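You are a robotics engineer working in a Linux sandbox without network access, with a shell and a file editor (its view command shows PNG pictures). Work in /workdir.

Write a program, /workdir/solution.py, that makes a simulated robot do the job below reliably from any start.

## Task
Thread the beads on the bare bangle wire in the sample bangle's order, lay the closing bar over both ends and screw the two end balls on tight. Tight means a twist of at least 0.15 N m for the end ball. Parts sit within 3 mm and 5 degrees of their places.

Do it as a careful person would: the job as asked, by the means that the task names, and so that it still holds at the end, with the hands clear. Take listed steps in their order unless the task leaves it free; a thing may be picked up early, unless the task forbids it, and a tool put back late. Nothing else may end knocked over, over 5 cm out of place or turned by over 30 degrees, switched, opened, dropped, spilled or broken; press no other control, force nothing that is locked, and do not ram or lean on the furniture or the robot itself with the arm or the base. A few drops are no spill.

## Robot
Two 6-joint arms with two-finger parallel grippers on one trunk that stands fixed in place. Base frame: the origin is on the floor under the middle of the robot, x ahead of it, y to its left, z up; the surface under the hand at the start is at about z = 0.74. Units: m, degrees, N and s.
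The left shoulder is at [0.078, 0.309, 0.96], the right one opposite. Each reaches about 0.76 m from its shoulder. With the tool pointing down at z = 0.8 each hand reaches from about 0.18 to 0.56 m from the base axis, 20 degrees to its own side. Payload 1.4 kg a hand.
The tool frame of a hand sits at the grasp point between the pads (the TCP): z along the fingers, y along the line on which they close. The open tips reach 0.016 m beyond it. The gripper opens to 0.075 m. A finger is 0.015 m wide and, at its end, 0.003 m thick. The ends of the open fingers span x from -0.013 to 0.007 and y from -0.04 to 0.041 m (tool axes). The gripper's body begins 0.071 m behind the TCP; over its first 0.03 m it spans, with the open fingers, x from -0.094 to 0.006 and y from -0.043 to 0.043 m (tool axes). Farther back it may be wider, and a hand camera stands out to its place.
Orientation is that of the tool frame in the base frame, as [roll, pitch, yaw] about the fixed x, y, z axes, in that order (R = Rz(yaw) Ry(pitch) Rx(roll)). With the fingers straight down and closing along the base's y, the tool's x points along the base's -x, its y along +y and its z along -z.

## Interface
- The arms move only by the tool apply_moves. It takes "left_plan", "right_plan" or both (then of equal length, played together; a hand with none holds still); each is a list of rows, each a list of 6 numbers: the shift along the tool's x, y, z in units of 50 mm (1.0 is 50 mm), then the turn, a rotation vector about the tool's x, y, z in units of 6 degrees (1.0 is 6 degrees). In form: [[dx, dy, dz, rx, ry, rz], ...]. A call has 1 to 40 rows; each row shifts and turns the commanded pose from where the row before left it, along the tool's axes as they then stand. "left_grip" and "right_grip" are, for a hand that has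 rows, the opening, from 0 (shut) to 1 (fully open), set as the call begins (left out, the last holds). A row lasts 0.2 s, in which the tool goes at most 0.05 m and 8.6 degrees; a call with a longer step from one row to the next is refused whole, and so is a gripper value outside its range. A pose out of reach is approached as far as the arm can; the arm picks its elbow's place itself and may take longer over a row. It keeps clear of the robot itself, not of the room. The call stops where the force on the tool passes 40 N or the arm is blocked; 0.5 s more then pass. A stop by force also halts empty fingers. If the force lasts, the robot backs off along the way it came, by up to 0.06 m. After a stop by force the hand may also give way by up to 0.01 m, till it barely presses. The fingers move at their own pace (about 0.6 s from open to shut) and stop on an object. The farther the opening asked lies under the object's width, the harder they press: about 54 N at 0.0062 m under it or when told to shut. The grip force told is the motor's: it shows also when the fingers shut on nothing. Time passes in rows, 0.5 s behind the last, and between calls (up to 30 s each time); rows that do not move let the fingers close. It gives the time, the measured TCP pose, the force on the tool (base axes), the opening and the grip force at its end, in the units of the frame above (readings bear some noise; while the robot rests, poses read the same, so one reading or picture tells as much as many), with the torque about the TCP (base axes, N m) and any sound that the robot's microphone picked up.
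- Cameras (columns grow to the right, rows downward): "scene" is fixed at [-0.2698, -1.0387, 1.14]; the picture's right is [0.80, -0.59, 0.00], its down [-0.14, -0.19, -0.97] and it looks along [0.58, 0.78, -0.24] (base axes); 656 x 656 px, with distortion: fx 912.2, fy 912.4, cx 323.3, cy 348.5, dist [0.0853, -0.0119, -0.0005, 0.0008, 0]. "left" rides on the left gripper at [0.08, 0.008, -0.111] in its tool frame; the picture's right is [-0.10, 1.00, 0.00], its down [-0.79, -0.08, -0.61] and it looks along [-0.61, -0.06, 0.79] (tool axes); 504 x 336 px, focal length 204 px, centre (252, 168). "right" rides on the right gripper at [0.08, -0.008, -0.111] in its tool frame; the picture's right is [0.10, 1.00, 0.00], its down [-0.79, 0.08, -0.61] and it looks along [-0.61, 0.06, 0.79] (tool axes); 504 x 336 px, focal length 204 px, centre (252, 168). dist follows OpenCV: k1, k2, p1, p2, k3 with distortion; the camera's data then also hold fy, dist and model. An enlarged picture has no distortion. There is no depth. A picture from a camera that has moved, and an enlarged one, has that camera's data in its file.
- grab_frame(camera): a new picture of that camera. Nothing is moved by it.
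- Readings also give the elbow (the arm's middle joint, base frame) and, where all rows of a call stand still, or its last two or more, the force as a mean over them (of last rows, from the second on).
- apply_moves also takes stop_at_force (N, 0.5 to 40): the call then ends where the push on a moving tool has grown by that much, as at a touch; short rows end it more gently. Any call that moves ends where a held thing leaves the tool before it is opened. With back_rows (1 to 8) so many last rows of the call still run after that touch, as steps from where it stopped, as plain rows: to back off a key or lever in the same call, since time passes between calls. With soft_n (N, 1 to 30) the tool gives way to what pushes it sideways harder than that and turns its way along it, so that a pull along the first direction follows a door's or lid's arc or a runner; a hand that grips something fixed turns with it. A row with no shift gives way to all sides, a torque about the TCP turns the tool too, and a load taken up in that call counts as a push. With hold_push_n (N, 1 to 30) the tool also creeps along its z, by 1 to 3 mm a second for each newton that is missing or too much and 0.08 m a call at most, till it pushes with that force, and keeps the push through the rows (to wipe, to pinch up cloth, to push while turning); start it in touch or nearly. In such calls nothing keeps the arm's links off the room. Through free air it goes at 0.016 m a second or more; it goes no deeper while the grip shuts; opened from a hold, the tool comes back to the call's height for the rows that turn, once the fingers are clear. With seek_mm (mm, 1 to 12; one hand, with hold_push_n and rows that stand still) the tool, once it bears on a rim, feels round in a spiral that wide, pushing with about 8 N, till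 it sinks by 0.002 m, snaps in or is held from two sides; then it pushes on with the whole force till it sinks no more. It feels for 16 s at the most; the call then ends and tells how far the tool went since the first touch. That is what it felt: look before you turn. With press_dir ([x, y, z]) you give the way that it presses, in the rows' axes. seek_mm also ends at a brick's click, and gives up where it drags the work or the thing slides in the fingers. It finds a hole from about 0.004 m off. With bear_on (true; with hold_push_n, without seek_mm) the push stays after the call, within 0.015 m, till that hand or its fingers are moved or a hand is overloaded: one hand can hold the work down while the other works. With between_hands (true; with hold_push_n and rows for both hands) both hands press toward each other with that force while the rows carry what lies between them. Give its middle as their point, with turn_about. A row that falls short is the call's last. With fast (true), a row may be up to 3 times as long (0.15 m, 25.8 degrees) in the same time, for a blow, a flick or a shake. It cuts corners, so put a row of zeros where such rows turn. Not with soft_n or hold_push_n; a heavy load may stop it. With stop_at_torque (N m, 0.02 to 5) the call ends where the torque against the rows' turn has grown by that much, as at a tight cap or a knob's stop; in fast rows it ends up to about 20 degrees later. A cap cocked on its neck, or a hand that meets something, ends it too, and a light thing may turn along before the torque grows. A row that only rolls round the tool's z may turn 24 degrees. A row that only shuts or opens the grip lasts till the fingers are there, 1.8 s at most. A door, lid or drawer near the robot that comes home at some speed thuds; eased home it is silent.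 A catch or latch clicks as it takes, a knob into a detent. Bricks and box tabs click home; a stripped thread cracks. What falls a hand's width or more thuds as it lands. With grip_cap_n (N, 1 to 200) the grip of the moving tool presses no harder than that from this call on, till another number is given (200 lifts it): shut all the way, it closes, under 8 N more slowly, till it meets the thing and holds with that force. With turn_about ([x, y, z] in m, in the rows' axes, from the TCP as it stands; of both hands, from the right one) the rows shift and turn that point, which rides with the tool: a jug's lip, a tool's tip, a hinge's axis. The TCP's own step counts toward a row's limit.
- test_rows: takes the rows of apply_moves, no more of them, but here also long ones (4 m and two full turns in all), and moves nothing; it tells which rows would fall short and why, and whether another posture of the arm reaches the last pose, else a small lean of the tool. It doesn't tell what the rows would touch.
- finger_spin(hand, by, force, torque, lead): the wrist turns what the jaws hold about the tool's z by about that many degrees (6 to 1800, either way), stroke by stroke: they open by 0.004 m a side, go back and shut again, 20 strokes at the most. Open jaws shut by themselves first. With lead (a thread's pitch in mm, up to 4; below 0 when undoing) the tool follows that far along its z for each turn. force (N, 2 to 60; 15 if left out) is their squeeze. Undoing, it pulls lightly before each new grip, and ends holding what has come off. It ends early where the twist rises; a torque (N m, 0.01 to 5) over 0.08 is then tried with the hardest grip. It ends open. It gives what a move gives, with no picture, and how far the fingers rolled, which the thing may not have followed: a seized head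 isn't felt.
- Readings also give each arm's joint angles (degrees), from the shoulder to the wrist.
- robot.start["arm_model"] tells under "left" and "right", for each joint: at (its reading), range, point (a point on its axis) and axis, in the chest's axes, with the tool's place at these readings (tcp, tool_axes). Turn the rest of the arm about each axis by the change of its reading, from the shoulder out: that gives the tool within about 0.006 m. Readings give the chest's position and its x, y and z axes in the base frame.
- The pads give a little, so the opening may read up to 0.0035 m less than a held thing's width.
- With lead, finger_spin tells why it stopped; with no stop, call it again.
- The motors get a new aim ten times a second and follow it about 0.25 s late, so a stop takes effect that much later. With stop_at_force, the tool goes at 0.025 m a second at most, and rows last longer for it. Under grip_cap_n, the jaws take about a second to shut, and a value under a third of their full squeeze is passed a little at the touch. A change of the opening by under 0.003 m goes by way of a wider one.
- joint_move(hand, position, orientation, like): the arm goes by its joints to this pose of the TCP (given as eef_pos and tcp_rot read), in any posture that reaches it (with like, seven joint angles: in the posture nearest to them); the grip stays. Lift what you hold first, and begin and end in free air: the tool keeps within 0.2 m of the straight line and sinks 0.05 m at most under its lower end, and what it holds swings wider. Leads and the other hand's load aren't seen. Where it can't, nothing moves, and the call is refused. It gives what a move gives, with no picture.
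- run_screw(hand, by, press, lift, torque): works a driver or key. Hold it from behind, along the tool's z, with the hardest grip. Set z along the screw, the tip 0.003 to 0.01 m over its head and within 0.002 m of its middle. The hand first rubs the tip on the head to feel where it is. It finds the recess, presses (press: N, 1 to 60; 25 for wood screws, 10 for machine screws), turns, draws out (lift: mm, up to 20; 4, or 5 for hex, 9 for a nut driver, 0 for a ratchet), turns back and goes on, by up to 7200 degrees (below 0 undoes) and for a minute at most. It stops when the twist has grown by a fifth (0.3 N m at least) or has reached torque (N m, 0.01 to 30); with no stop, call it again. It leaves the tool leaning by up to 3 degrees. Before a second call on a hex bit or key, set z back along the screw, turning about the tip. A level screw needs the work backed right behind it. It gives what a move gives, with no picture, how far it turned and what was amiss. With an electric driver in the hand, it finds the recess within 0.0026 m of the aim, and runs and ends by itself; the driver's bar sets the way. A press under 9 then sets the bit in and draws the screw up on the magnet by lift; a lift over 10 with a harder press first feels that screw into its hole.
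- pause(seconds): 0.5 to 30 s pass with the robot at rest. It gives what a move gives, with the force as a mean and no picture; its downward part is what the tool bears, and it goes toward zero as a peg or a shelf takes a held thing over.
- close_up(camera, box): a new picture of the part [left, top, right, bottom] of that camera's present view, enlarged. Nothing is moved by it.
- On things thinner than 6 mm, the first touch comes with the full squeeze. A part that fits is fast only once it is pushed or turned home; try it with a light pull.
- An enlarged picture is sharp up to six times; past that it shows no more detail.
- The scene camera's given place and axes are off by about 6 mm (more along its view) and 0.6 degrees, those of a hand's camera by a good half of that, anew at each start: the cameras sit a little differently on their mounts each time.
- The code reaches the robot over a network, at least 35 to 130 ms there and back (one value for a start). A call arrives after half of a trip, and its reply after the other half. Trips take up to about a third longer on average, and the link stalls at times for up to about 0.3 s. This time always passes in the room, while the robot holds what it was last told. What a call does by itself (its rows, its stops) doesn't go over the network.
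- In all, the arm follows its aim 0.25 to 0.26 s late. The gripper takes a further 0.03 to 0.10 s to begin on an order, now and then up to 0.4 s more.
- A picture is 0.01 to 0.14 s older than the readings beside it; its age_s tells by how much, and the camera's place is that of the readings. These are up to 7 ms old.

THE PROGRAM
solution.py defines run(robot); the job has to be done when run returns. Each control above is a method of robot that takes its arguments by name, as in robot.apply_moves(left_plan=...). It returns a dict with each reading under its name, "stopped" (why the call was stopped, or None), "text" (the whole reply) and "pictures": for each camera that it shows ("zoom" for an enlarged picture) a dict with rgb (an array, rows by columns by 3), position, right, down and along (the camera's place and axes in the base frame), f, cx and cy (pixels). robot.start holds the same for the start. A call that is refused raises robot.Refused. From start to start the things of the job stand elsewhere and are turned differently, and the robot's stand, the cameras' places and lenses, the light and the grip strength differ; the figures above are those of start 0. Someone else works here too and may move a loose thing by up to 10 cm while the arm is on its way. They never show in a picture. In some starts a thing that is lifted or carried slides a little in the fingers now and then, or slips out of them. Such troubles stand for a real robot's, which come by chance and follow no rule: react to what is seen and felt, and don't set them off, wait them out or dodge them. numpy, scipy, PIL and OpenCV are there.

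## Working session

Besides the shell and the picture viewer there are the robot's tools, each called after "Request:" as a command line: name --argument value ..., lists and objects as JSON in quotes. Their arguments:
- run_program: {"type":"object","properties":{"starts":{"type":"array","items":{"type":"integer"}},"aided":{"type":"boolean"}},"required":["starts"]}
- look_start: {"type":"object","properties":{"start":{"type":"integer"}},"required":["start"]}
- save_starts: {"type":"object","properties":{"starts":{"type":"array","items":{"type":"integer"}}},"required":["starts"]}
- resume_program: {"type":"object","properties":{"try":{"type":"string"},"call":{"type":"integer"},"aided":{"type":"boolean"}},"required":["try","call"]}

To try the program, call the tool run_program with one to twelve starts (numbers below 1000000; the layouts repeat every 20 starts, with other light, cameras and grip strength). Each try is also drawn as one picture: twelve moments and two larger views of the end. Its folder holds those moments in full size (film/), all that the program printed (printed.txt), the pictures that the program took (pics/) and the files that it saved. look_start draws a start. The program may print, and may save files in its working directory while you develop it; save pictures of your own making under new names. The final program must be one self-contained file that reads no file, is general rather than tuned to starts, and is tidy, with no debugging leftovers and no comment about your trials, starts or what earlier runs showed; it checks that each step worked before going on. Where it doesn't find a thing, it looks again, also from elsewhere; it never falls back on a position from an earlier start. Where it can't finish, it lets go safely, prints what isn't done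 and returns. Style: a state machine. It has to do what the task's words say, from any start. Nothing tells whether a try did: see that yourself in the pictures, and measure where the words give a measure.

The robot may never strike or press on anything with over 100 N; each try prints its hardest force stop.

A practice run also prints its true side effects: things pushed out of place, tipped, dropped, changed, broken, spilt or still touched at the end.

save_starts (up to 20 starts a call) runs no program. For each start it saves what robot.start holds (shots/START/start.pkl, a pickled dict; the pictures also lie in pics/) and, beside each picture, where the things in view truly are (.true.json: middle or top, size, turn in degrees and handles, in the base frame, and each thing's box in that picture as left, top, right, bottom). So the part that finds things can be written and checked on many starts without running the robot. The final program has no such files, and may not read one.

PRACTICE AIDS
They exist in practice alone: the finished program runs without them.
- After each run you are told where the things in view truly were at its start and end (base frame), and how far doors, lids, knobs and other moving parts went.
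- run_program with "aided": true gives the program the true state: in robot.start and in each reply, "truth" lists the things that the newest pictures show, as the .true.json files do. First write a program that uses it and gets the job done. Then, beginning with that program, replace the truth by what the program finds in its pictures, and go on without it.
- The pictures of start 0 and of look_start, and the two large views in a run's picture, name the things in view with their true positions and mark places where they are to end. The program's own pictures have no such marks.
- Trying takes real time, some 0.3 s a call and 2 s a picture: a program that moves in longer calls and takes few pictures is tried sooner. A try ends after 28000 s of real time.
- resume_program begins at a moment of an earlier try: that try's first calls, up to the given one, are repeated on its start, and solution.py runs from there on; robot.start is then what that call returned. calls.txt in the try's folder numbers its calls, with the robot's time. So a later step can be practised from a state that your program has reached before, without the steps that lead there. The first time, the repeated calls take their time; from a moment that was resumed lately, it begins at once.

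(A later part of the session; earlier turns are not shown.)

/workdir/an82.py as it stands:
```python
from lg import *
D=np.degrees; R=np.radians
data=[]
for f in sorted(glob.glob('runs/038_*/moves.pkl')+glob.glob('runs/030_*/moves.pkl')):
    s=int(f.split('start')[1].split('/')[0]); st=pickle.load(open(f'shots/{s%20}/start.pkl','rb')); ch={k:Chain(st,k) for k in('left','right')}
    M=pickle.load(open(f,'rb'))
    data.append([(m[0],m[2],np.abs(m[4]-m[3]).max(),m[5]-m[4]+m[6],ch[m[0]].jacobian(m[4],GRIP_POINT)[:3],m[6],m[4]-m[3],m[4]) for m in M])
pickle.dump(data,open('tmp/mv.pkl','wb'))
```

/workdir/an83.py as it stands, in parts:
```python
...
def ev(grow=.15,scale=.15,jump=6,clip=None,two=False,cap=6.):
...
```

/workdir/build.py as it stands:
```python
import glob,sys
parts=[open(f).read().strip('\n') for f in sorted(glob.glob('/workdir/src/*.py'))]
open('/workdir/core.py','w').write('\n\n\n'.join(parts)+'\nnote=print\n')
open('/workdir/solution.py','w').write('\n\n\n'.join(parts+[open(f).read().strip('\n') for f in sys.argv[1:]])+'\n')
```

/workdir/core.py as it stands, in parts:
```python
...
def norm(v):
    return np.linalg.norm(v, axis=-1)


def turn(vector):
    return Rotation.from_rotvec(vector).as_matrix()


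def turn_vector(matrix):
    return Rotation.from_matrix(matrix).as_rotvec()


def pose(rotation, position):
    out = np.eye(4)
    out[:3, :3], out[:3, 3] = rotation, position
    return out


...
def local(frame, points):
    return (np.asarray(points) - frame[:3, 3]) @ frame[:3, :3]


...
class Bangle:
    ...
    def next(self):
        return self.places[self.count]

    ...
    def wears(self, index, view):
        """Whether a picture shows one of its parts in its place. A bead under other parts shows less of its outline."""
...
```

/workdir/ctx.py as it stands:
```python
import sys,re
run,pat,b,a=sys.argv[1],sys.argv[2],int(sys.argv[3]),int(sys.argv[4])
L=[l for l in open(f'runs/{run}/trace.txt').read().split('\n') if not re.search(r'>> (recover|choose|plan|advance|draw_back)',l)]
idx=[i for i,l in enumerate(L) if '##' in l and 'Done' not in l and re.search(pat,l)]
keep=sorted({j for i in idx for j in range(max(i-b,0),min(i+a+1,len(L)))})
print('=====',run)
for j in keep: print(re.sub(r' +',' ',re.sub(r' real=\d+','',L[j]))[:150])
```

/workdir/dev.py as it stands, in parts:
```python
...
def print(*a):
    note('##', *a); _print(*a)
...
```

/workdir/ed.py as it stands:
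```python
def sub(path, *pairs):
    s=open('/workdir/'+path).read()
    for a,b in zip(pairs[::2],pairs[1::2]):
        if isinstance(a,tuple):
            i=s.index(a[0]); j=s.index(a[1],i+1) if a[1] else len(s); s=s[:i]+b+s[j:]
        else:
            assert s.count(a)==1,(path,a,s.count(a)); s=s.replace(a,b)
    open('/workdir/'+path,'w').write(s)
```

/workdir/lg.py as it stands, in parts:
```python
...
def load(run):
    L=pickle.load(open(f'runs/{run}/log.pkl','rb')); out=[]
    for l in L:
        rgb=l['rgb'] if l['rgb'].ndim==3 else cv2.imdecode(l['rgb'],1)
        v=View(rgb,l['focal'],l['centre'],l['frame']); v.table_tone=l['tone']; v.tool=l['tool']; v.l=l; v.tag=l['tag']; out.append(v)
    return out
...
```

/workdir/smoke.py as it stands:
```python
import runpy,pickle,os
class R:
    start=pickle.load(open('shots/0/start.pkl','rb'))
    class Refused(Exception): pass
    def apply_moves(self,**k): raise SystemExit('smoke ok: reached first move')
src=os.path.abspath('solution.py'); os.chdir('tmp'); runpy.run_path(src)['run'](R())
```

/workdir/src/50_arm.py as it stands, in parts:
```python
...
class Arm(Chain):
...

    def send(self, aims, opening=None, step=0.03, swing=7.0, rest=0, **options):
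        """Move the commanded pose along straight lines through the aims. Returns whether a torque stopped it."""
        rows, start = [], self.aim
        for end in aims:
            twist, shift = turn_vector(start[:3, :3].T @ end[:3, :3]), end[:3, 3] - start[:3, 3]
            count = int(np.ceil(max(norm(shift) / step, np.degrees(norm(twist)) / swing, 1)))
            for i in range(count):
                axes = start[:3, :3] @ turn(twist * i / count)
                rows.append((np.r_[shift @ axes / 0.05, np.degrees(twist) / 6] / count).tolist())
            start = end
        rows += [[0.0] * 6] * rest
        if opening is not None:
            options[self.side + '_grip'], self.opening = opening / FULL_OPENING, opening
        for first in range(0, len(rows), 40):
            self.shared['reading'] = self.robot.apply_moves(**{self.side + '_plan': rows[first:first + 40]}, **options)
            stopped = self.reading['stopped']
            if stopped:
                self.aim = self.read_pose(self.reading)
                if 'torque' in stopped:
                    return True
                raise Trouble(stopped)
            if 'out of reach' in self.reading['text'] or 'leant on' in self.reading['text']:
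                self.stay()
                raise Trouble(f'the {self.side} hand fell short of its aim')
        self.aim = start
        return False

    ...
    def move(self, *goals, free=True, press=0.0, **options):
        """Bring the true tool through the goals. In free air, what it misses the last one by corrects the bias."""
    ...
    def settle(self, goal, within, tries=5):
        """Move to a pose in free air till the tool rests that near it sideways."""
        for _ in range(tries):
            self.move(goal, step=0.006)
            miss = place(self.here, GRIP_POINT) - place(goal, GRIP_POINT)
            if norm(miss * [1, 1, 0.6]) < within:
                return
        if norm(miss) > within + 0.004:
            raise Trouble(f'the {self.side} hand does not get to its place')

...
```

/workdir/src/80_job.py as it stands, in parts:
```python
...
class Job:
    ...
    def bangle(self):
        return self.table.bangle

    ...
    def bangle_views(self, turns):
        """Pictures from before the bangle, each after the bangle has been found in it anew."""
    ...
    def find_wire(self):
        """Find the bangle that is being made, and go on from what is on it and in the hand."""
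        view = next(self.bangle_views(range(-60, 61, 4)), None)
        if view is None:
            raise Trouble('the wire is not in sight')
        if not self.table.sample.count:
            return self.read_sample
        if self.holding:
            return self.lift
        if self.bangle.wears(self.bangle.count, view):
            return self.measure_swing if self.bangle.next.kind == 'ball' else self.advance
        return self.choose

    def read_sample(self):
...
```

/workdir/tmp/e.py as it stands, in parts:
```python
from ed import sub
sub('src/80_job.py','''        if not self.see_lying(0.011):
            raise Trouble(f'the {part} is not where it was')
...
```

```bash
cd /workdir && cat > solution.py <<'E'
import numpy as np
from scipy.spatial.transform import Rotation
np.set_printoptions(precision=2, suppress=True, linewidth=200, floatmode='fixed')
def run(robot):
    r = robot.pause(seconds=0.5)
    rot = lambda r: Rotation.from_euler('xyz', r['right_tcp_rot'], degrees=True)
    R = rot(r).as_matrix()
    def row(v): return [float(a) for a in np.r_[np.round(np.array(v) @ R, 4) / 0.05, 0, 0, 0]]
    r = robot.apply_moves(right_plan=[row([0.0, -0.02, 0.015])] * 4 + [[0] * 6])
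    p0 = np.array(r['right_eef_pos'])
    def go(*zs):
        at = np.round(np.outer(np.cumsum((0,) + zs) / 1000, R[2]), 4)
        return robot.apply_moves(right_plan=[[float(a) for a in d / 0.05] + [0, 0, 0] for d in np.diff(at, axis=0)])
    def series(tag, f, n=30):
        P = np.array([f(i)['right_eef_pos'] for i in range(n)]) - p0
        print(tag, 'mean', P.mean(0) * 1e3, 'sd', P.std(0) * 1e3)
    series('8x2', lambda i: (go(16), go(-8, -8))[1])
    series('4x4', lambda i: (go(16), go(*[-4] * 4))[1])
    series('1x16', lambda i: (go(16), go(*[-1] * 16))[1])
    series('.4x40', lambda i: (go(16), go(*[-.4] * 40))[1])
    series('taper2', lambda i: (go(16), go(-8, -4, -2, -1, -.5, -.3, -.2))[1])
    series('taper1.4', lambda i: (go(16), go(-4.7, -3.3, -2.4, -1.7, -1.2, -.9, -.6, -.4, -.3, -.3, -.2))[1])
    series('long tail', lambda i: (go(16), go(-6, -6, *[-.2] * 20))[1])
    def drift(tag, a, n):
        def mean():
            S = [(go(16), go(-8, -4, -2, -1, -.5, -.3, -.2))[1] for _ in range(4)]
            return np.mean([s['right_eef_pos'] for s in S], 0), Rotation.concatenate([rot(s) for s in S]).mean()
        def cycle():
            robot.apply_moves(right_plan=[[float(x) for x in a]] * 40); robot.apply_moves(right_plan=[[float(-40 * x) for x in a]])
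        cycle(); p, q = mean()
        for _ in range(n): cycle()
        p1, q1 = mean()
        print(tag, (p1 - p) @ q.as_matrix() * 1e3 / n / 40, np.degrees((q.inv() * q1).as_rotvec()) / n / 40 * 100, '(mm, 0.01 deg a row)')
    drift('y .135', np.array([0, .135 / 50, 0, 0, 0, 0]), 10)
    drift('y .165', np.array([0, .165 / 50, 0, 0, 0, 0]), 10)
    drift('rz .1425', np.array([0, 0, 0, 0, 0, .1425 / 6]), 14)
    drift('rz .1675', np.array([0, 0, 0, 0, 0, .1675 / 6]), 14)
E
python3 - <<'E'
import pickle,numpy as np
np.set_printoptions(precision=2,suppress=True,linewidth=220,floatmode='fixed',sign=' ')
data=pickle.load(open('/workdir/tmp/mv.pkl','rb'))
B=np.degrees([m[5] for M in data for m in M]); print(B.std(0),B.min(0),B.max(0))
for a,b in((20,100),(100,250),(250,400),(400,600)): print(a,np.degrees([m[5] for M in data for m in M[a:b]]).std(0))
E
```

```text
[ 0.15  0.36  0.66  0.50  0.18  0.28] [-0.80 -1.62 -2.60 -2.20 -0.70 -1.08] [ 0.80  1.73  2.60  2.20  0.78  1.20]
20 [ 0.14  0.26  0.43  0.34  0.16  0.15]
100 [ 0.15  0.31  0.56  0.44  0.17  0.18]
250 [ 0.16  0.41  0.77  0.54  0.18  0.24]
400 [ 0.13  0.40  0.76  0.57  0.22  0.43]
```

Request:
resume_program --try "040_start712" --call 677

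```text
start 712: the program ran to its end; ended at 2477 s after 590 calls; force stops 0; side effects: wb ballr is still touched; picture: runs/044_start712/film.png
truly, at the start (base frame, m): teal bead middle [0.639, -0.208, 0.746], turned 165.0 degrees; white bead middle [0.535, -0.34, 0.746], turned -136.0 degrees; pink bead middle [0.415, -0.05, 0.746], turned 161.0 degrees; yellow bead middle [0.34, -0.218, 0.746], turned -113.0 degrees; white bead middle [0.599, -0.079, 0.753], turned 30.0 degrees; purple bead middle [0.433, 0.436, 0.746], turned 65.0 degrees; teal bead middle [0.579, -0.276, 0.753], turned 145.0 degrees; white bead middle [0.392, 0.088, 0.746], turned 59.0 degrees; pink bead middle [0.335, 0.227, 0.746], turned 47.0 degrees; yellow bead middle [0.566, 0.279, 0.753], turned 92.0 degrees; white bead middle [0.356, 0.038, 0.746], turned -71.0 degrees; purple bead middle [0.669, 0.007, 0.746], turned 138.0 degrees; closing bar middle [0.555, 0.436, 0.758], turned -88.0 degrees; end ball middle [0.283, 0.276, 0.747], turned -2.0 degrees; end ball middle [0.608, -0.164, 0.754], turned 72.0 degrees; red bead middle [0.486, -0.101, 0.753], turned -94.0 degrees
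truly, at the end (base frame, m): teal bead middle [0.495, 0.023, 0.789], turned 180.0 degrees; white bead middle [0.497, -0.027, 0.799], turned -154.0 degrees; pink bead middle [0.498, -0.032, 0.811], turned -165.0 degrees; yellow bead middle [0.498, -0.034, 0.824], turned 162.0 degrees; white bead middle [0.498, -0.033, 0.836], turned -9.0 degrees; teal bead middle [0.497, -0.018, 0.789], turned 145.0 degrees; white bead middle [0.495, 0.032, 0.799], turned 123.0 degrees; pink bead middle [0.495, 0.037, 0.811], turned 106.0 degrees; yellow bead middle [0.495, 0.039, 0.824], turned 114.0 degrees; white bead middle [0.495, 0.039, 0.836], turned -97.0 degrees; purple bead middle [0.497, -0.033, 0.848], turned 152.0 degrees; closing bar middle [0.495, 0.003, 0.857], turned 92.0 degrees; end ball middle [0.494, -0.114, 0.938], turned 14.0 degrees; bare bangle wire middle [0.496, 0.003, 0.821], turned -88.0 degrees; red bead middle [0.486, -0.101, 0.753], turned -94.0 degrees; orange bead middle [0.482, -0.207, 0.753], turned -94.0 degrees
8x2 mean [-0.38 -1.21  1.45] sd [0.71 0.62 1.16]
4x4 mean [-0.41 -1.23  1.17] sd [0.64 0.62 1.28]
1x16 mean [-0.65 -0.88  1.71] sd [0.41 0.51 1.10]
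.4x40 mean [-0.96 -0.76  0.97] sd [0.42 0.37 0.87]
taper2 mean [-0.65 -0.64  1.44] sd [0.50 0.44 1.00]
taper1.4 mean [-0.76 -0.66  1.28] sd [0.38 0.39 1.16]
long tail mean [-0.97 -0.51  1.11] sd [0.31 0.48 0.98]
y .135 [-0.00 -0.04 -0.00] [-0.01 -0.01  0.01] (mm, 0.01 deg a row)
y .165 [0.00 0.03 0.00] [ 0.02  0.03 -0.06] (mm, 0.01 deg a row)
rz .1425 [ 0.00 -0.00  0.00] [-0.01  0.02 -0.28] (mm, 0.01 deg a row)
rz .1675 [-0.00  0.00 -0.00] [ 0.04 -0.02  0.24] (mm, 0.01 deg a row)
```

```bash
cd /workdir && PYTHONPATH=. python3 - <<'E'
from ed import sub
sub('src/50_arm.py',
'''    def send(self, aims, opening=None, step=0.03, swing=7.0, rest=0, **options):
        """Move the commanded pose along straight lines through the aims. Returns whether a torque stopped it."""
        rows, start = [], self.aim
        for end in aims:
            twist, shift = turn_vector(start[:3, :3].T @ end[:3, :3]), end[:3, 3] - start[:3, 3]
            count = int(np.ceil(max(norm(shift) / step, np.degrees(norm(twist)) / swing, 1)))
            for i in range(count):
                axes = start[:3, :3] @ turn(twist * i / count)
                rows.append((np.r_[shift @ axes / 0.05, np.degrees(twist) / 6] / count).tolist())
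            start = end
        rows += [[0.0] * 6] * rest
''','''    def rows_through(self, aims, step, swing, eased):
        """Rows that lead along straight lines through the aims, and the pose at which they end.

        The robot rounds each row to 0.1 mm and 0.01 degrees, so the next row makes up for that.
        """
        rows, reached = [], self.aim
        for start, end in zip([self.aim] + aims, aims):
            twist, shift = turn_vector(start[:3, :3].T @ end[:3, :3]), end[:3, 3] - start[:3, 3]
            count = int(np.ceil(max(norm(shift) / step, np.degrees(norm(twist)) / swing, 1)))
            for share in np.r_[1:count, count - 0.5 ** np.arange(1, 1 + 3 * eased), count] / count:
                slide = np.round(local(reached, start[:3, 3] + share * shift), 4)
                angles = np.round(np.degrees(turn_vector(reached[:3, :3].T @ start[:3, :3] @ turn(share * twist))), 2)
                rows.append(np.r_[slide / 0.05, angles / 6].tolist())
                reached = reached @ pose(turn(np.radians(angles)), slide)
        return rows, reached

    def send(self, aims, opening=None, step=0.03, swing=7.0, eased=False, rest=0, **options):
        """Move the commanded pose through the aims. Returns whether a torque stopped it."""
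        rows, reached = self.rows_through(aims, step, swing, eased)
        rows += [[0.0] * 6] * rest
''',
"        self.aim = start\n","        self.aim = reached\n",
"self.move(goal, step=0.006)","self.move(goal, step=0.006, eased=True)")
sub('src/80_job.py',
'''        view = next(self.bangle_views(range(-60, 61, 4)), None)
''','''        yaw_before = self.bangle.yaw
        view = next(self.bangle_views(range(-60, 61, 4)), None)
''',
'''        if self.bangle.wears(self.bangle.count, view):
            return self.measure_swing if self.bangle.next.kind == 'ball' else self.advance
        return self.choose
''','''        if not self.bangle.wears(self.bangle.count, view):
            return self.choose
        # The stand holds against more than the twist asked for, so a ball that has turned it along is tight.
        tight = self.failed == 'tighten' and yaw_before - self.bangle.yaw > 10
        return self.measure_swing if self.bangle.next.kind == 'ball' and not tight else self.advance
''')
E
python3 build.py dev.py && python3 smoke.py
```

```text
smoke ok: reached first move
```

Request:
run_program --starts '[703,712,614,801,802,805,808,811,813,815,810,807]'

```text
start 703: the program ran to its end; ended at 1518 s after 864 calls; force stops 0; side effects: none; picture: runs/045_start703/film.png
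truly, at the start (base frame, m): teal bead middle [0.566, -0.222, 0.753], turned -134.0 degrees; white bead middle [0.55, -0.026, 0.748], turned -3.0 degrees; pink bead middle [0.624, 0.532, 0.746], turned -139.0 degrees; yellow bead middle [0.656, 0.073, 0.746], turned 148.0 degrees; white bead middle [0.368, -0.022, 0.746], turned -83.0 degrees; purple bead middle [0.365, -0.064, 0.746], turned -26.0 degrees; teal bead middle [0.323, -0.113, 0.746], turned -31.0 degrees; white bead middle [0.514, 0.133, 0.753], turned -151.0 degrees; pink bead middle [0.383, 0.022, 0.746], turned 89.0 degrees; yellow bead middle [0.385, 0.307, 0.746], turned 96.0 degrees; white bead middle [0.445, -0.123, 0.753], turned 28.0 degrees; purple bead middle [0.613, 0.301, 0.753], turned -157.0 degrees; closing bar middle [0.488, 0.434, 0.758], turned -85.0 degrees; end ball middle [0.284, 0.125, 0.747], turned -132.0 degrees; end ball middle [0.56, -0.117, 0.754], turned -136.0 degrees; bare bangle wire middle [0.498, 0.05, 0.821], turned -90.0 degrees
truly, at the end (base frame, m): teal bead middle [0.493, 0.031, 0.789], turned -176.0 degrees; white bead middle [0.491, 0.015, 0.836], turned -72.0 degrees; pink bead middle [0.497, 0.086, 0.811], turned -175.0 degrees; yellow bead middle [0.491, 0.015, 0.824], turned 107.0 degrees; white bead middle [0.497, 0.087, 0.836], turned -20.0 degrees; purple bead middle [0.491, 0.015, 0.848], turned -90.0 degrees; teal bead middle [0.496, 0.071, 0.789], turned 27.0 degrees; white bead middle [0.497, 0.081, 0.799], turned -57.0 degrees; pink bead middle [0.492, 0.016, 0.811], turned 106.0 degrees; yellow bead middle [0.497, 0.087, 0.824], turned 115.0 degrees; white bead middle [0.492, 0.022, 0.799], turned -21.0 degrees; purple bead middle [0.497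, 0.086, 0.848], turned -145.0 degrees; closing bar middle [0.494, 0.051, 0.857], turned 86.0 degrees; end ball middle [0.497, 0.087, 0.87], turned -160.0 degrees; end ball middle [0.491, 0.015, 0.87], turned -123.0 degrees; small parts board middle [0.488, 0.434, 0.748], turned -85.0 degrees
pick: the yellow bead is not where it was
inspect: the yellow bead is not where it was
choose: no yellow bead is in sight
Done: the beads match the sample, the bar is on and both end balls are tight

start 712: the program ran to its end; ended at 1299 s after 758 calls; force stops 0; side effects: none; picture: runs/045_start712/film.png
truly, at the start (base frame, m): teal bead middle [0.639, -0.208, 0.746], turned 165.0 degrees; white bead middle [0.535, -0.34, 0.746], turned -136.0 degrees; pink bead middle [0.415, -0.05, 0.746], turned 161.0 degrees; yellow bead middle [0.34, -0.218, 0.746], turned -113.0 degrees; white bead middle [0.599, -0.079, 0.753], turned 30.0 degrees; purple bead middle [0.433, 0.436, 0.746], turned 65.0 degrees; teal bead middle [0.579, -0.276, 0.753], turned 145.0 degrees; white bead middle [0.392, 0.088, 0.746], turned 59.0 degrees; pink bead middle [0.335, 0.227, 0.746], turned 47.0 degrees; yellow bead middle [0.566, 0.279, 0.753], turned 92.0 degrees; white bead middle [0.356, 0.038, 0.746], turned -71.0 degrees; purple bead middle [0.669, 0.007, 0.746], turned 138.0 degrees; closing bar middle [0.555, 0.436, 0.758], turned -88.0 degrees; end ball middle [0.283, 0.276, 0.747], turned -2.0 degrees; end ball middle [0.608, -0.164, 0.754], turned 72.0 degrees; red bead middle [0.486, -0.101, 0.753], turned -94.0 degrees
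truly, at the end (base frame, m): teal bead middle [0.495, 0.022, 0.789], turned 177.0 degrees; white bead middle [0.497, -0.027, 0.799], turned -151.0 degrees; pink bead middle [0.498, -0.033, 0.811], turned 110.0 degrees; yellow bead middle [0.498, -0.034, 0.824], turned -157.0 degrees; white bead middle [0.499, -0.034, 0.836], turned -3.0 degrees; purple bead middle [0.494, 0.039, 0.848], turned 77.0 degrees; teal bead middle [0.497, -0.018, 0.789], turned 142.0 degrees; white bead middle [0.494, 0.032, 0.799], turned 124.0 degrees; pink bead middle [0.494, 0.037, 0.811], turned 107.0 degrees; yellow bead middle [0.493, 0.038, 0.824], turned 116.0 degrees; white bead middle [0.494, 0.038, 0.836], turned 0.0 degrees; purple bead middle [0.498, -0.034, 0.848], turned 157.0 degrees; closing bar middle [0.497, 0.003, 0.857], turned 93.0 degrees; end ball middle [0.494, 0.038, 0.87], turned 92.0 degrees; end ball middle [0.498, -0.034, 0.87], turned 59.0 degrees; bead dish middle [0.478, 0.566, 0.76], turned -90.0 degrees
Done: the beads match the sample, the bar is on and both end balls are tight

start 614: the program ran to its end; ended at 1353 s after 766 calls; force stops 0; side effects: none; picture: runs/045_start614/film.png
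truly, at the start (base frame, m): teal bead middle [0.359, -0.016, 0.746], turned 60.0 degrees; white bead middle [0.37, 0.042, 0.746], turned 9.0 degrees; pink bead middle [0.539, 0.274, 0.753], turned -146.0 degrees; yellow bead middle [0.395, 0.091, 0.746], turned -99.0 degrees; white bead middle [0.323, -0.279, 0.746], turned 134.0 degrees; purple bead middle [0.489, 0.31, 0.753], turned -2.0 degrees; teal bead middle [0.521, -0.343, 0.746], turned 155.0 degrees; white bead middle [0.23, 0.183, 0.746], turned -65.0 degrees; pink bead middle [0.615, 0.122, 0.746], turned 10.0 degrees; yellow bead middle [0.417, 0.208, 0.753], turned 61.0 degrees; white bead middle [0.636, -0.02, 0.746], turned 145.0 degrees; purple bead middle [0.484, 0.416, 0.746], turned 33.0 degrees; closing bar middle [0.669, 0.438, 0.758], turned -112.0 degrees; end ball middle [0.763, 0.118, 0.747], turned -90.0 degrees; end ball middle [0.569, -0.169, 0.754], turned -23.0 degrees; red bead middle [0.442, -0.076, 0.753], turned -88.0 degrees
truly, at the end (base frame, m): teal bead middle [0.494, 0.074, 0.789], turned 32.0 degrees; white bead middle [0.493, 0.089, 0.836], turned 66.0 degrees; pink bead middle [0.494, 0.089, 0.811], turned -127.0 degrees; yellow bead middle [0.497, 0.018, 0.824], turned -78.0 degrees; white bead middle [0.497, 0.023, 0.799], turned 76.0 degrees; purple bead middle [0.497, 0.018, 0.848], turned -19.0 degrees; teal bead middle [0.496, 0.034, 0.789], turned 156.0 degrees; white bead middle [0.494, 0.083, 0.799], turned -134.0 degrees; pink bead middle [0.497, 0.018, 0.811], turned 11.0 degrees; yellow bead middle [0.494, 0.09, 0.824], turned 98.0 degrees; white bead middle [0.497, 0.018, 0.836], turned 106.0 degrees; purple bead middle [0.494, 0.09, 0.848], turned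 34.0 degrees; closing bar middle [0.496, 0.054, 0.857], turned 93.0 degrees; end ball middle [0.494, 0.09, 0.87], turned -61.0 degrees; end ball middle [0.497, 0.018, 0.87], turned -24.0 degrees; blue bead middle [0.495, 0.275, 0.753], turned -87.0 degrees
Done: the beads match the sample, the bar is on and both end balls are tight

start 801: the program ran to its end; ended at 1428 s after 815 calls; force stops 0; side effects: none; picture: runs/045_start801/film.png
truly, at the start (base frame, m): teal bead middle [0.531, -0.195, 0.753], turned 175.0 degrees; white bead middle [0.351, -0.433, 0.746], turned 75.0 degrees; pink bead middle [0.382, 0.038, 0.746], turned 178.0 degrees; yellow bead middle [0.391, -0.218, 0.746], turned 144.0 degrees; white bead middle [0.577, -0.106, 0.746], turned 179.0 degrees; purple bead middle [0.65, -0.038, 0.746], turned -70.0 degrees; teal bead middle [0.462, -0.466, 0.746], turned 108.0 degrees; white bead middle [0.746, 0.225, 0.746], turned -71.0 degrees; pink bead middle [0.692, 0.32, 0.746], turned 156.0 degrees; yellow bead middle [0.579, 0.14, 0.753], turned 77.0 degrees; white bead middle [0.696, -0.121, 0.746], turned 42.0 degrees; purple bead middle [0.443, 0.304, 0.746], turned 25.0 degrees; closing bar middle [0.505, 0.366, 0.758], turned -109.0 degrees; end ball middle [0.395, 0.164, 0.747], turned 144.0 degrees; end ball middle [0.346, -0.208, 0.747], turned 151.0 degrees; red bead middle [0.451, -0.171, 0.753], turned -90.0 degrees
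truly, at the end (base frame, m): teal bead middle [0.496, -0.028, 0.789], turned -175.0 degrees; white bead middle [0.496, -0.078, 0.799], turned 77.0 degrees; pink bead middle [0.495, -0.084, 0.811], turned 115.0 degrees; yellow bead middle [0.496, -0.085, 0.824], turned 108.0 degrees; white bead middle [0.496, -0.012, 0.836], turned 150.0 degrees; purple bead middle [0.496, -0.084, 0.848], turned -47.0 degrees; teal bead middle [0.496, -0.069, 0.789], turned 111.0 degrees; white bead middle [0.496, -0.019, 0.798], turned -43.0 degrees; pink bead middle [0.496, -0.014, 0.811], turned 168.0 degrees; yellow bead middle [0.496, -0.013, 0.824], turned 119.0 degrees; white bead middle [0.496, -0.084, 0.836], turned 5.0 degrees; purple bead middle [0.497, -0.012, 0.848], turned 51.0 degrees; closing bar middle [0.497, -0.048, 0.857], turned 89.0 degrees; end ball middle [0.496, -0.013, 0.87], turned -120.0 degrees; end ball middle [0.496, -0.085, 0.87], turned 117.0 degrees; bead dish middle [0.478, 0.516, 0.76], turned -90.0 degrees
pick: the purple bead is not where it was
inspect: the purple bead is not where it was
choose: no purple bead is in sight
Done: the beads match the sample, the bar is on and both end balls are tight

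start 802: the program ran to its end; ended at 1401 s after 818 calls; force stops 0; side effects: none; picture: runs/045_start802/film.png
truly, at the start (base frame, m): teal bead middle [0.415, -0.102, 0.746], turned 154.0 degrees; white bead middle [0.303, -0.26, 0.746], turned 110.0 degrees; pink bead middle [0.421, 0.224, 0.753], turned 165.0 degrees; yellow bead middle [0.358, -0.059, 0.746], turned -53.0 degrees; white bead middle [0.297, -0.166, 0.746], turned 36.0 degrees; purple bead middle [0.468, 0.228, 0.753], turned -27.0 degrees; teal bead middle [0.571, -0.233, 0.753], turned 70.0 degrees; white bead middle [0.32, -0.004, 0.746], turned -117.0 degrees; pink bead middle [0.326, 0.132, 0.746], turned -139.0 degrees; yellow bead middle [0.376, 0.276, 0.746], turned -7.0 degrees; white bead middle [0.682, -0.108, 0.746], turned 140.0 degrees; purple bead middle [0.613, -0.006, 0.746], turned -169.0 degrees; closing bar middle [0.522, 0.387, 0.758], turned -103.0 degrees; end ball middle [0.613, -0.084, 0.747], turned 85.0 degrees; end ball middle [0.613, -0.181, 0.747], turned 77.0 degrees; blue bead middle [0.497, 0.179, 0.753], turned -85.0 degrees
truly, at the end (base frame, m): teal bead middle [0.494, -0.03, 0.789], turned 156.0 degrees; white bead middle [0.494, -0.08, 0.799], turned 29.0 degrees; pink bead middle [0.494, -0.015, 0.811], turned -162.0 degrees; yellow bead middle [0.494, -0.086, 0.824], turned -32.0 degrees; white bead middle [0.495, -0.087, 0.836], turned 81.0 degrees; purple bead middle [0.494, -0.014, 0.848], turned 7.0 degrees; teal bead middle [0.494, -0.07, 0.789], turned 21.0 degrees; white bead middle [0.495, -0.021, 0.799], turned -153.0 degrees; pink bead middle [0.494, -0.086, 0.811], turned 141.0 degrees; yellow bead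 middle [0.494, -0.014, 0.824], turned 23.0 degrees; white bead middle [0.495, -0.015, 0.836], turned 144.0 degrees; purple bead middle [0.495, -0.087, 0.848], turned -160.0 degrees; closing bar middle [0.495, -0.05, 0.857], turned 90.0 degrees; end ball middle [0.494, -0.014, 0.87], turned 95.0 degrees; end ball middle [0.494, -0.086, 0.87], turned 156.0 degrees; bead dish middle [0.478, 0.516, 0.76], turned -90.0 degrees
pick: the teal bead is not where it was
inspect: the teal bead is not where it was
Done: the beads match the sample, the bar is on and both end balls are tight

start 805: the program ran to its end; ended at 1403 s after 814 calls; force stops 0; side effects: none; picture: runs/045_start805/film.png
truly, at the start (base frame, m): teal bead middle [0.373, -0.335, 0.746], turned 124.0 degrees; white bead middle [0.343, -0.434, 0.746], turned -154.0 degrees; pink bead middle [0.251, 0.072, 0.746], turned 3.0 degrees; yellow bead middle [0.471, -0.443, 0.746], turned 172.0 degrees; white bead middle [0.651, -0.049, 0.746], turned 52.0 degrees; purple bead middle [0.435, 0.326, 0.746], turned 105.0 degrees; teal bead middle [0.309, -0.086, 0.746], turned 121.0 degrees; white bead middle [0.36, 0.131, 0.746], turned -120.0 degrees; pink bead middle [0.546, 0.2, 0.753], turned -77.0 degrees; yellow bead middle [0.68, -0.1, 0.746], turned -92.0 degrees; white bead middle [0.599, -0.278, 0.753], turned 115.0 degrees; purple bead middle [0.549, 0.251, 0.753], turned -143.0 degrees; closing bar middle [0.568, 0.362, 0.758], turned -74.0 degrees; end ball middle [0.372, 0.302, 0.747], turned 91.0 degrees; end ball middle [0.54, -0.294, 0.754], turned -68.0 degrees; red bead middle [0.459, -0.168, 0.753], turned -87.0 degrees
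truly, at the end (base frame, m): teal bead middle [0.497, -0.069, 0.789], turned 111.0 degrees; white bead middle [0.497, -0.078, 0.799], turned -157.0 degrees; pink bead middle [0.497, -0.083, 0.811], turned -89.0 degrees; yellow bead middle [0.497, -0.085, 0.824], turned 177.0 degrees; white bead middle [0.497, -0.012, 0.836], turned 31.0 degrees; purple bead middle [0.497, -0.013, 0.848], turned 122.0 degrees; teal bead middle [0.496, -0.028, 0.789], turned -171.0 degrees; white bead middle [0.496, -0.019, 0.799], turned -89.0 degrees; pink bead middle [0.497, -0.013, 0.811], turned -48.0 degrees; yellow bead middle [0.497, -0.012, 0.824], turned -91.0 degrees; white bead middle [0.497, -0.084, 0.836], turned 93.0 degrees; purple bead middle [0.497, -0.085, 0.848], turned -153.0 degrees; closing bar middle [0.498, -0.049, 0.857], turned -90.0 degrees; end ball middle [0.496, -0.012, 0.87], turned 141.0 degrees; end ball middle [0.497, -0.084, 0.87], turned -67.0 degrees; bead dish middle [0.478, 0.516, 0.76], turned -90.0 degrees
pick: the white bead is not where it was
inspect: the white bead is not where it was
Done: the beads match the sample, the bar is on and both end balls are tight

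start 808: the program ran to its end; ended at 1459 s after 832 calls; force stops 0; side effects: none; picture: runs/045_start808/film.png
truly, at the start (base frame, m): teal bead middle [0.54, -0.381, 0.746], turned 52.0 degrees; white bead middle [0.413, -0.04, 0.746], turned 62.0 degrees; pink bead middle [0.585, 0.287, 0.746], turned 75.0 degrees; yellow bead middle [0.498, -0.282, 0.753], turned -174.0 degrees; white bead middle [0.398, -0.206, 0.746], turned 76.0 degrees; purple bead middle [0.464, 0.276, 0.748], turned -54.0 degrees; teal bead middle [0.619, -0.044, 0.746], turned 109.0 degrees; white bead middle [0.634, 0.012, 0.746], turned 165.0 degrees; pink bead middle [0.419, 0.11, 0.753], turned -159.0 degrees; yellow bead middle [0.3, -0.033, 0.746], turned -52.0 degrees; white bead middle [0.649, -0.159, 0.746], turned 13.0 degrees; purple bead middle [0.577, 0.044, 0.753], turned 60.0 degrees; closing bar middle [0.438, 0.377, 0.758], turned -105.0 degrees; end ball middle [0.272, 0.119, 0.747], turned 31.0 degrees; end ball middle [0.29, -0.166, 0.747], turned 5.0 degrees; orange bead middle [0.465, -0.263, 0.753], turned -90.0 degrees
truly, at the end (base frame, m): teal bead middle [0.495, -0.07, 0.789], turned 99.0 degrees; white bead middle [0.499, -0.014, 0.836], turned 36.0 degrees; pink bead middle [0.499, -0.015, 0.811], turned 71.0 degrees; yellow bead middle [0.494, -0.086, 0.824], turned 163.0 degrees; white bead middle [0.494, -0.079, 0.799], turned 26.0 degrees; purple bead middle [0.499, -0.013, 0.848], turned 136.0 degrees; teal bead middle [0.498, -0.03, 0.789], turned 71.0 degrees; white bead middle [0.499, -0.02, 0.799], turned -159.0 degrees; pink bead middle [0.494, -0.085, 0.811], turned 55.0 degrees; yellow bead middle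 [0.499, -0.014, 0.824], turned 14.0 degrees; white bead middle [0.494, -0.086, 0.836], turned -19.0 degrees; purple bead middle [0.494, -0.085, 0.848], turned 57.0 degrees; closing bar middle [0.496, -0.049, 0.857], turned 86.0 degrees; end ball middle [0.499, -0.014, 0.87], turned -10.0 degrees; end ball middle [0.494, -0.086, 0.87], turned 49.0 degrees; small parts board middle [0.438, 0.377, 0.748], turned -105.0 degrees
pick: the pink bead is not where it was
inspect: the pink bead is not where it was
pick: the fingers missed the pink bead
inspect: the pink bead is not where it was
Done: the beads match the sample, the bar is on and both end balls are tight

start 811: the program ran to its end; ended at 1472 s after 826 calls; force stops 0; side effects: none; picture: runs/045_start811/film.png
truly, at the start (base frame, m): teal bead middle [0.66, 0.061, 0.746], turned 101.0 degrees; white bead middle [0.58, -0.337, 0.746], turned -9.0 degrees; pink bead middle [0.282, 0.326, 0.746], turned 151.0 degrees; yellow bead middle [0.434, -0.237, 0.753], turned -101.0 degrees; white bead middle [0.349, -0.018, 0.746], turned -166.0 degrees; purple bead middle [0.38, 0.297, 0.746], turned 44.0 degrees; teal bead middle [0.582, 0.086, 0.746], turned 39.0 degrees; white bead middle [0.541, 0.19, 0.753], turned -87.0 degrees; pink bead middle [0.647, 0.458, 0.746], turned -77.0 degrees; yellow bead middle [0.433, 0.212, 0.748], turned -98.0 degrees; white bead middle [0.363, -0.16, 0.746], turned -166.0 degrees; purple bead middle [0.386, 0.044, 0.746], turned 62.0 degrees; closing bar middle [0.536, 0.476, 0.758], turned -84.0 degrees; end ball middle [0.591, 0.229, 0.754], turned 131.0 degrees; end ball middle [0.613, -0.033, 0.747], turned -138.0 degrees; red bead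 middle [0.448, -0.069, 0.753], turned -84.0 degrees
truly, at the end (base frame, m): teal bead middle [0.497, 0.032, 0.789], turned 119.0 degrees; white bead middle [0.497, 0.023, 0.799], turned -32.0 degrees; pink bead middle [0.497, 0.017, 0.811], turned 59.0 degrees; yellow bead middle [0.497, 0.016, 0.824], turned -122.0 degrees; white bead middle [0.495, 0.088, 0.836], turned -95.0 degrees; purple bead middle [0.495, 0.088, 0.848], turned 61.0 degrees; teal bead middle [0.495, 0.071, 0.789], turned 71.0 degrees; white bead middle [0.495, 0.082, 0.799], turned -46.0 degrees; pink bead middle [0.494, 0.087, 0.811], turned -73.0 degrees; yellow bead middle [0.494, 0.088, 0.825], turned 59.0 degrees; white bead middle [0.498, 0.016, 0.836], turned 157.0 degrees; purple bead middle [0.498, 0.016, 0.848], turned 68.0 degrees; closing bar middle [0.497, 0.052, 0.857], turned 93.0 degrees; end ball middle [0.494, 0.088, 0.87], turned 171.0 degrees; end ball middle [0.497, 0.016, 0.87], turned -180.0 degrees; bead dish middle [0.518, -0.528, 0.76], turned -90.0 degrees
inspect: the purple bead is not where it was
Done: the beads match the sample, the bar is on and both end balls are tight

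start 813: the program ran to its end; ended at 1459 s after 851 calls; force stops 0; side effects: none; picture: runs/045_start813/film.png
truly, at the start (base frame, m): teal bead middle [0.557, -0.28, 0.753], turned 175.0 degrees; white bead middle [0.528, -0.167, 0.753], turned -145.0 degrees; pink bead middle [0.301, 0.158, 0.746], turned -61.0 degrees; yellow bead middle [0.414, -0.053, 0.746], turned -171.0 degrees; white bead middle [0.489, -0.297, 0.753], turned -138.0 degrees; purple bead middle [0.355, -0.012, 0.746], turned -40.0 degrees; teal bead middle [0.684, -0.074, 0.746], turned 142.0 degrees; white bead middle [0.61, 0.191, 0.746], turned 139.0 degrees; pink bead middle [0.406, 0.202, 0.753], turned 158.0 degrees; yellow bead middle [0.724, 0.149, 0.746], turned -12.0 degrees; white bead middle [0.356, -0.103, 0.746], turned 28.0 degrees; purple bead middle [0.323, 0.196, 0.746], turned -62.0 degrees; closing bar middle [0.51, 0.328, 0.758], turned -83.0 degrees; end ball middle [0.664, 0.132, 0.747], turned -124.0 degrees; end ball middle [0.652, -0.237, 0.747], turned -78.0 degrees; orange bead middle [0.451, -0.283, 0.753], turned -91.0 degrees
truly, at the end (base frame, m): teal bead middle [0.496, -0.068, 0.789], turned 161.0 degrees; white bead middle [0.496, -0.084, 0.836], turned 164.0 degrees; pink bead middle [0.496, -0.083, 0.811], turned -153.0 degrees; yellow bead middle [0.496, -0.083, 0.824], turned -151.0 degrees; white bead middle [0.496, -0.077, 0.799], turned -151.0 degrees; purple bead middle [0.496, -0.084, 0.848], turned -28.0 degrees; teal bead middle [0.496, -0.027, 0.789], turned 160.0 degrees; white bead middle [0.496, -0.018, 0.799], turned 168.0 degrees; pink bead middle [0.496, -0.012, 0.811], turned -170.0 degrees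; yellow bead middle [0.496, -0.011, 0.824], turned 28.0 degrees; white bead middle [0.496, -0.012, 0.836], turned 14.0 degrees; purple bead middle [0.496, -0.012, 0.848], turned 14.0 degrees; closing bar middle [0.496, -0.048, 0.857], turned -90.0 degrees; end ball middle [0.496, -0.011, 0.87], turned -76.0 degrees; end ball middle [0.496, -0.083, 0.87], turned -91.0 degrees; orange bead middle [0.451, -0.283, 0.753], turned -91.0 degrees
tighten: the end ball is not tight yet
tighten: the end ball is not tight yet
tighten: the end ball is not tight yet
tighten: the end ball is not tight yet
Done: the beads match the sample, the bar is on and both end balls are tight

start 815: the program ran to its end; ended at 1360 s after 740 calls; force stops 0; side effects: none; picture: runs/045_start815/film.png
truly, at the start (base frame, m): teal bead middle [0.374, -0.328, 0.746], turned -31.0 degrees; white bead middle [0.685, -0.287, 0.746], turned -169.0 degrees; pink bead middle [0.381, 0.137, 0.746], turned 86.0 degrees; yellow bead middle [0.634, -0.333, 0.746], turned -14.0 degrees; white bead middle [0.396, -0.293, 0.746], turned -81.0 degrees; purple bead middle [0.372, 0.035, 0.746], turned -31.0 degrees; teal bead middle [0.546, -0.368, 0.753], turned -86.0 degrees; white bead middle [0.595, -0.099, 0.746], turned 83.0 degrees; pink bead middle [0.681, -0.001, 0.746], turned -178.0 degrees; yellow bead middle [0.335, 0.213, 0.746], turned -120.0 degrees; white bead middle [0.568, -0.404, 0.753], turned 119.0 degrees; purple bead middle [0.585, -0.058, 0.746], turned 36.0 degrees; closing bar middle [0.525, 0.343, 0.758], turned -120.0 degrees; end ball middle [0.292, -0.022, 0.747], turned -34.0 degrees; end ball middle [0.378, -0.35, 0.748], turned -86.0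 degrees; red bead middle [0.451, -0.221, 0.753], turned -90.0 degrees
truly, at the end (base frame, m): teal bead middle [0.495, -0.079, 0.789], turned 69.0 degrees; white bead middle [0.497, -0.063, 0.836], turned -154.0 degrees; pink bead middle [0.496, -0.064, 0.811], turned 117.0 degrees; yellow bead middle [0.493, -0.136, 0.824], turned -28.0 degrees; white bead middle [0.493, -0.135, 0.836], turned -107.0 degrees; purple bead middle [0.496, -0.063, 0.848], turned 17.0 degrees; teal bead middle [0.494, -0.119, 0.789], turned -130.0 degrees; white bead middle [0.496, -0.07, 0.799], turned 51.0 degrees; pink bead middle [0.493, -0.134, 0.811], turned -174.0 degrees; yellow bead middle [0.496, -0.063, 0.824], turned -92.0 degrees; white bead middle [0.493, -0.129, 0.799], turned 108.0 degrees; purple bead middle [0.493, -0.135, 0.848], turned -55.0 degrees; closing bar middle [0.495, -0.099, 0.857], turned 88.0 degrees; end ball middle [0.496, -0.063, 0.87], turned 36.0 degrees; end ball middle [0.493, -0.135, 0.87], turned -122.0 degrees; orange bead middle [0.454, -0.327, 0.753], turned -90.0 degrees
Done: the beads match the sample, the bar is on and both end balls are tight

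start 810: the program ran to its end; ended at 1363 s after 765 calls; force stops 0; side effects: none; picture: runs/045_start810/film.png
truly, at the start (base frame, m): teal bead middle [0.49, -0.086, 0.753], turned -47.0 degrees; white bead middle [0.501, 0.003, 0.753], turned -146.0 degrees; pink bead middle [0.355, 0.268, 0.746], turned -94.0 degrees; yellow bead middle [0.47, -0.205, 0.753], turned 88.0 degrees; white bead middle [0.254, 0.038, 0.746], turned 8.0 degrees; purple bead middle [0.657, 0.394, 0.746], turned -168.0 degrees; teal bead middle [0.51, -0.245, 0.746], turned -14.0 degrees; white bead middle [0.477, 0.28, 0.753], turned 119.0 degrees; pink bead middle [0.303, 0.274, 0.746], turned 15.0 degrees; yellow bead middle [0.336, 0.141, 0.746], turned -70.0 degrees; white bead middle [0.583, -0.09, 0.753], turned 89.0 degrees; purple bead middle [0.631, 0.226, 0.746], turned 101.0 degrees; closing bar middle [0.544, 0.48, 0.758], turned -129.0 degrees; end ball middle [0.389, 0.171, 0.747], turned -99.0 degrees; end ball middle [0.391, 0.046, 0.747], turned 44.0 degrees; orange bead middle [0.454, -0.127, 0.753], turned -90.0 degrees
truly, at the end (base frame, m): teal bead middle [0.495, 0.123, 0.789], turned -28.0 degrees; white bead middle [0.49, 0.067, 0.836], turned 153.0 degrees; pink bead middle [0.49, 0.068, 0.811], turned -116.0 degrees; yellow bead middle [0.49, 0.067, 0.824], turned 61.0 degrees; white bead middle [0.497, 0.139, 0.836], turned -41.0 degrees; purple bead middle [0.497, 0.139, 0.848], turned -170.0 degrees; teal bead middle [0.491, 0.083, 0.789], turned -26.0 degrees; white bead middle [0.496, 0.132, 0.799], turned 149.0 degrees; pink bead middle [0.497, 0.137, 0.811], turned 90.0 degrees; yellow bead middle [0.498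, 0.138, 0.824], turned -23.0 degrees; white bead middle [0.49, 0.073, 0.799], turned 49.0 degrees; purple bead middle [0.489, 0.067, 0.848], turned 85.0 degrees; closing bar middle [0.492, 0.102, 0.857], turned 84.0 degrees; end ball middle [0.497, 0.139, 0.87], turned -60.0 degrees; end ball middle [0.489, 0.067, 0.87], turned 53.0 degrees; blue bead middle [0.501, 0.327, 0.753], turned -90.0 degrees
Done: the beads match the sample, the bar is on and both end balls are tight

start 807: the program ran to its end; ended at 1642 s after 921 calls; force stops 0; side effects: none; picture: runs/045_start807/film.png
truly, at the start (base frame, m): teal bead middle [0.308, -0.237, 0.746], turned -103.0 degrees; white bead middle [0.576, -0.255, 0.753], turned -122.0 degrees; pink bead middle [0.415, -0.024, 0.746], turned 133.0 degrees; yellow bead middle [0.69, -0.328, 0.746], turned 57.0 degrees; white bead middle [0.682, 0.015, 0.746], turned 50.0 degrees; purple bead middle [0.352, 0.317, 0.746], turned 39.0 degrees; teal bead middle [0.368, -0.297, 0.746], turned -44.0 degrees; white bead middle [0.714, 0.062, 0.746], turned 110.0 degrees; pink bead middle [0.346, 0.002, 0.746], turned 38.0 degrees; yellow bead middle [0.408, 0.223, 0.746], turned 150.0 degrees; white bead middle [0.496, -0.344, 0.753], turned -109.0 degrees; purple bead middle [0.581, 0.09, 0.753], turned 112.0 degrees; closing bar middle [0.417, 0.389, 0.758], turned -104.0 degrees; end ball middle [0.506, 0.019, 0.748], turned 8.0 degrees; end ball middle [0.592, -0.11, 0.747], turned 78.0 degrees; small parts board middle [0.417, 0.389, 0.748], turned -104.0 degrees
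truly, at the end (base frame, m): teal bead middle [0.497, -0.027, 0.789], turned -58.0 degrees; white bead middle [0.497, -0.084, 0.836], turned -145.0 degrees; pink bead middle [0.497, -0.083, 0.811], turned 154.0 degrees; yellow bead middle [0.497, -0.083, 0.824], turned 44.0 degrees; white bead middle [0.496, -0.011, 0.836], turned 37.0 degrees; purple bead middle [0.497, -0.012, 0.848], turned 46.0 degrees; teal bead middle [0.497, -0.067, 0.789], turned -47.0 degrees; white bead middle [0.497, -0.018, 0.799], turned 153.0 degrees; pink bead middle [0.497, -0.012, 0.811], turned 6.0 degrees; yellow bead middle [0.497, -0.011, 0.824], turned 170.0 degrees; white bead middle [0.497, -0.077, 0.799], turned -110.0 degrees; purple bead middle [0.497, -0.084, 0.848], turned 120.0 degrees; closing bar middle [0.498, -0.048, 0.857], turned 90.0 degrees; end ball middle [0.497, -0.011, 0.87], turned 93.0 degrees; end ball middle [0.497, -0.083, 0.87], turned 49.0 degrees; small parts board middle [0.417, 0.389, 0.748], turned -104.0 degrees
pick: the teal bead is not where it was
inspect: the teal bead is not where it was
Done: the beads match the sample, the bar is on and both end balls are tight
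```

```bash
cd /workdir; cp -r src old/src_045; sed -i "s#glob.glob('runs/038_\*/moves.pkl')+glob.glob('runs/030_\*/moves.pkl')#glob.glob('runs/045_*/moves.pkl')#" an82.py && python3 an82.py && python3 - <<'E'
from an83 import *
B=np.degrees([m[5] for M in data for m in M]); print(B.mean(0),B.std(0),B.min(0),B.max(0))
for g in (.0001,.05,.1,.2,.3,.4): print(g,*ev(jump=0,grow=9,cap=g/(1-g)))
for kw in [dict(jump=0,grow=.01,cap=.5),dict(jump=0,grow=.01,cap=.3)]: print(kw,*ev(**kw))
# slack check
S=[m for M in data for m in M if m[1] and m[2]<R(3)]
w=np.array([m[6] for m in S]); e=np.array([m[3]-m[5] for m in S])
for lo,hi in((.03,.12),(.12,.3),(.3,1),(1,4)):
    print(lo,hi,np.array([D((e[:,j]*np.sign(w[:,j]))[(abs(w[:,j])>R(lo))&(abs(w[:,j])<R(hi))]).mean() for j in range(6)]))
E
python3 ctx.py 045_start808 "##" 9 1 | cut -c1-170 | head -60
```

```text
[ 0.02  0.03  0.09 -0.02  0.00  0.02] [ 0.07  0.19  0.33  0.26  0.11  0.18] [-0.37 -0.71 -1.62 -1.03 -0.73 -0.60] [ 0.33  0.98  1.50  1.18  0.44  0.79]
0.0001 2042 [ 1.02  0.78  1.78] [ 1.37  2.53  3.78] 3.6728697355533786
0.05 2042 [ 0.87  0.71  1.51] [ 1.11  2.20  3.52] 2.644466209598433
0.1 2042 [ 0.86  0.71  1.50] [ 1.11  2.18  3.45] 2.546523016650343
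0.2 2042 [ 0.88  0.71  1.51] [ 1.10  2.22  3.50] 2.9382957884427032
0.3 2042 [ 0.90  0.73  1.54] [ 1.12  2.28  3.67] 3.232125367286973
0.4 2042 [ 0.94  0.75  1.59] [ 1.16  2.37  3.79] 4.06464250734574
{'jump': 0, 'grow': 0.01, 'cap': 0.5} 2042 [ 0.90  0.73  1.54] [ 1.13  2.24  3.67] 3.4280117531831538
{'jump': 0, 'grow': 0.01, 'cap': 0.3} 2042 [ 0.88  0.71  1.51] [ 1.11  2.20  3.54] 2.840352595494613
0.03 0.12 [ 0.02  0.04  0.09  0.10  0.02  0.03]
0.12 0.3 [-0.00  0.06  0.14  0.17  0.03  0.06]
0.3 1 [-0.03 -0.00  0.09  0.09 -0.08 -0.01]
1 4 [  nan -0.03 -0.04 -0.01 -0.38 -0.07]
===== 045_start808
[60] sunk [-1.01 -0.11 -8.11]
[60] >> check call 163 snap 37 t=264 3
[61] wire 0.662 [492.75 -50.71 866.24] 0.086
[61] check white bead 0.856 [-0.38 0.38 -0.32] white
[61] >> inspect call 165 snap 40 t=266 4
[62] inspect pink bead 0.767 [ 582.79 283.04 744.00] [-0.00 0.00 1.00]
[62] >> pick call 168 snap 42 t=276 4
[62] pick left [ -1.46 140.00 -0.00] [ 3.10 0.00 12.10] 0.032
[63] fit 0.127 [ 5.41 -5.95 -4.13] [21.10 -4.41 41.86] [-0.03 -0.49 0.01]
[63] ## pick: the pink bead is not where it was
[63] >> inspect call 172 snap 45 t=283 4
[64] inspect pink bead 0 [ 582.79 283.04 744.00] [-0.00 0.00 1.00]
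[65] ## inspect: the pink bead is not where it was
[65] >> inspect call 177 snap 48 t=290 4
[74] wire 0.648 [495.40 -50.56 866.78] 0.008
[74] check pink bead 0.817 [-0.50 -0.60 -0.33] pink
[74] >> inspect call 205 snap 57 t=330 5
[75] inspect pink bead 0.906 [ 417.05 105.74 753.24] [-0.00 0.00 1.00]
[75] >> pick call 207 snap 59 t=334 5
[75] pick left [-24.65 140.00 0.00] [ 3.10 0.00 12.10] 0.032
[76] fit 0.885 [-0.85 -0.27 -2.54] [ 23.30 1.26 37.40] [-0.24 1.15 -0.00]
[77] fit 0.909 [-0.00 -0.49 -0.45] [ 9.53 -2.30 21.10] [-0.21 1.07 -0.00]
[78] fit 0.815 [ 0.53 1.15 0.25] [ 2.95 1.61 11.83] [-0.75 0.02 0.00]
[78] ## pick: the fingers missed the pink bead
[78] >> inspect call 219 snap 62 t=352 5
[79] inspect pink bead 0 [ 416.73 106.14 750.50] [-0.00 0.00 1.00]
[80] ## inspect: the pink bead is not where it was
[80] >> inspect call 224 snap 65 t=361 5<stdin>:9: RuntimeWarning: Mean of empty slice.
numpy/_core/_methods.py:144: RuntimeWarning: invalid value encountered in scalar divide
  ret = ret.dtype.type(ret / rcount)
```

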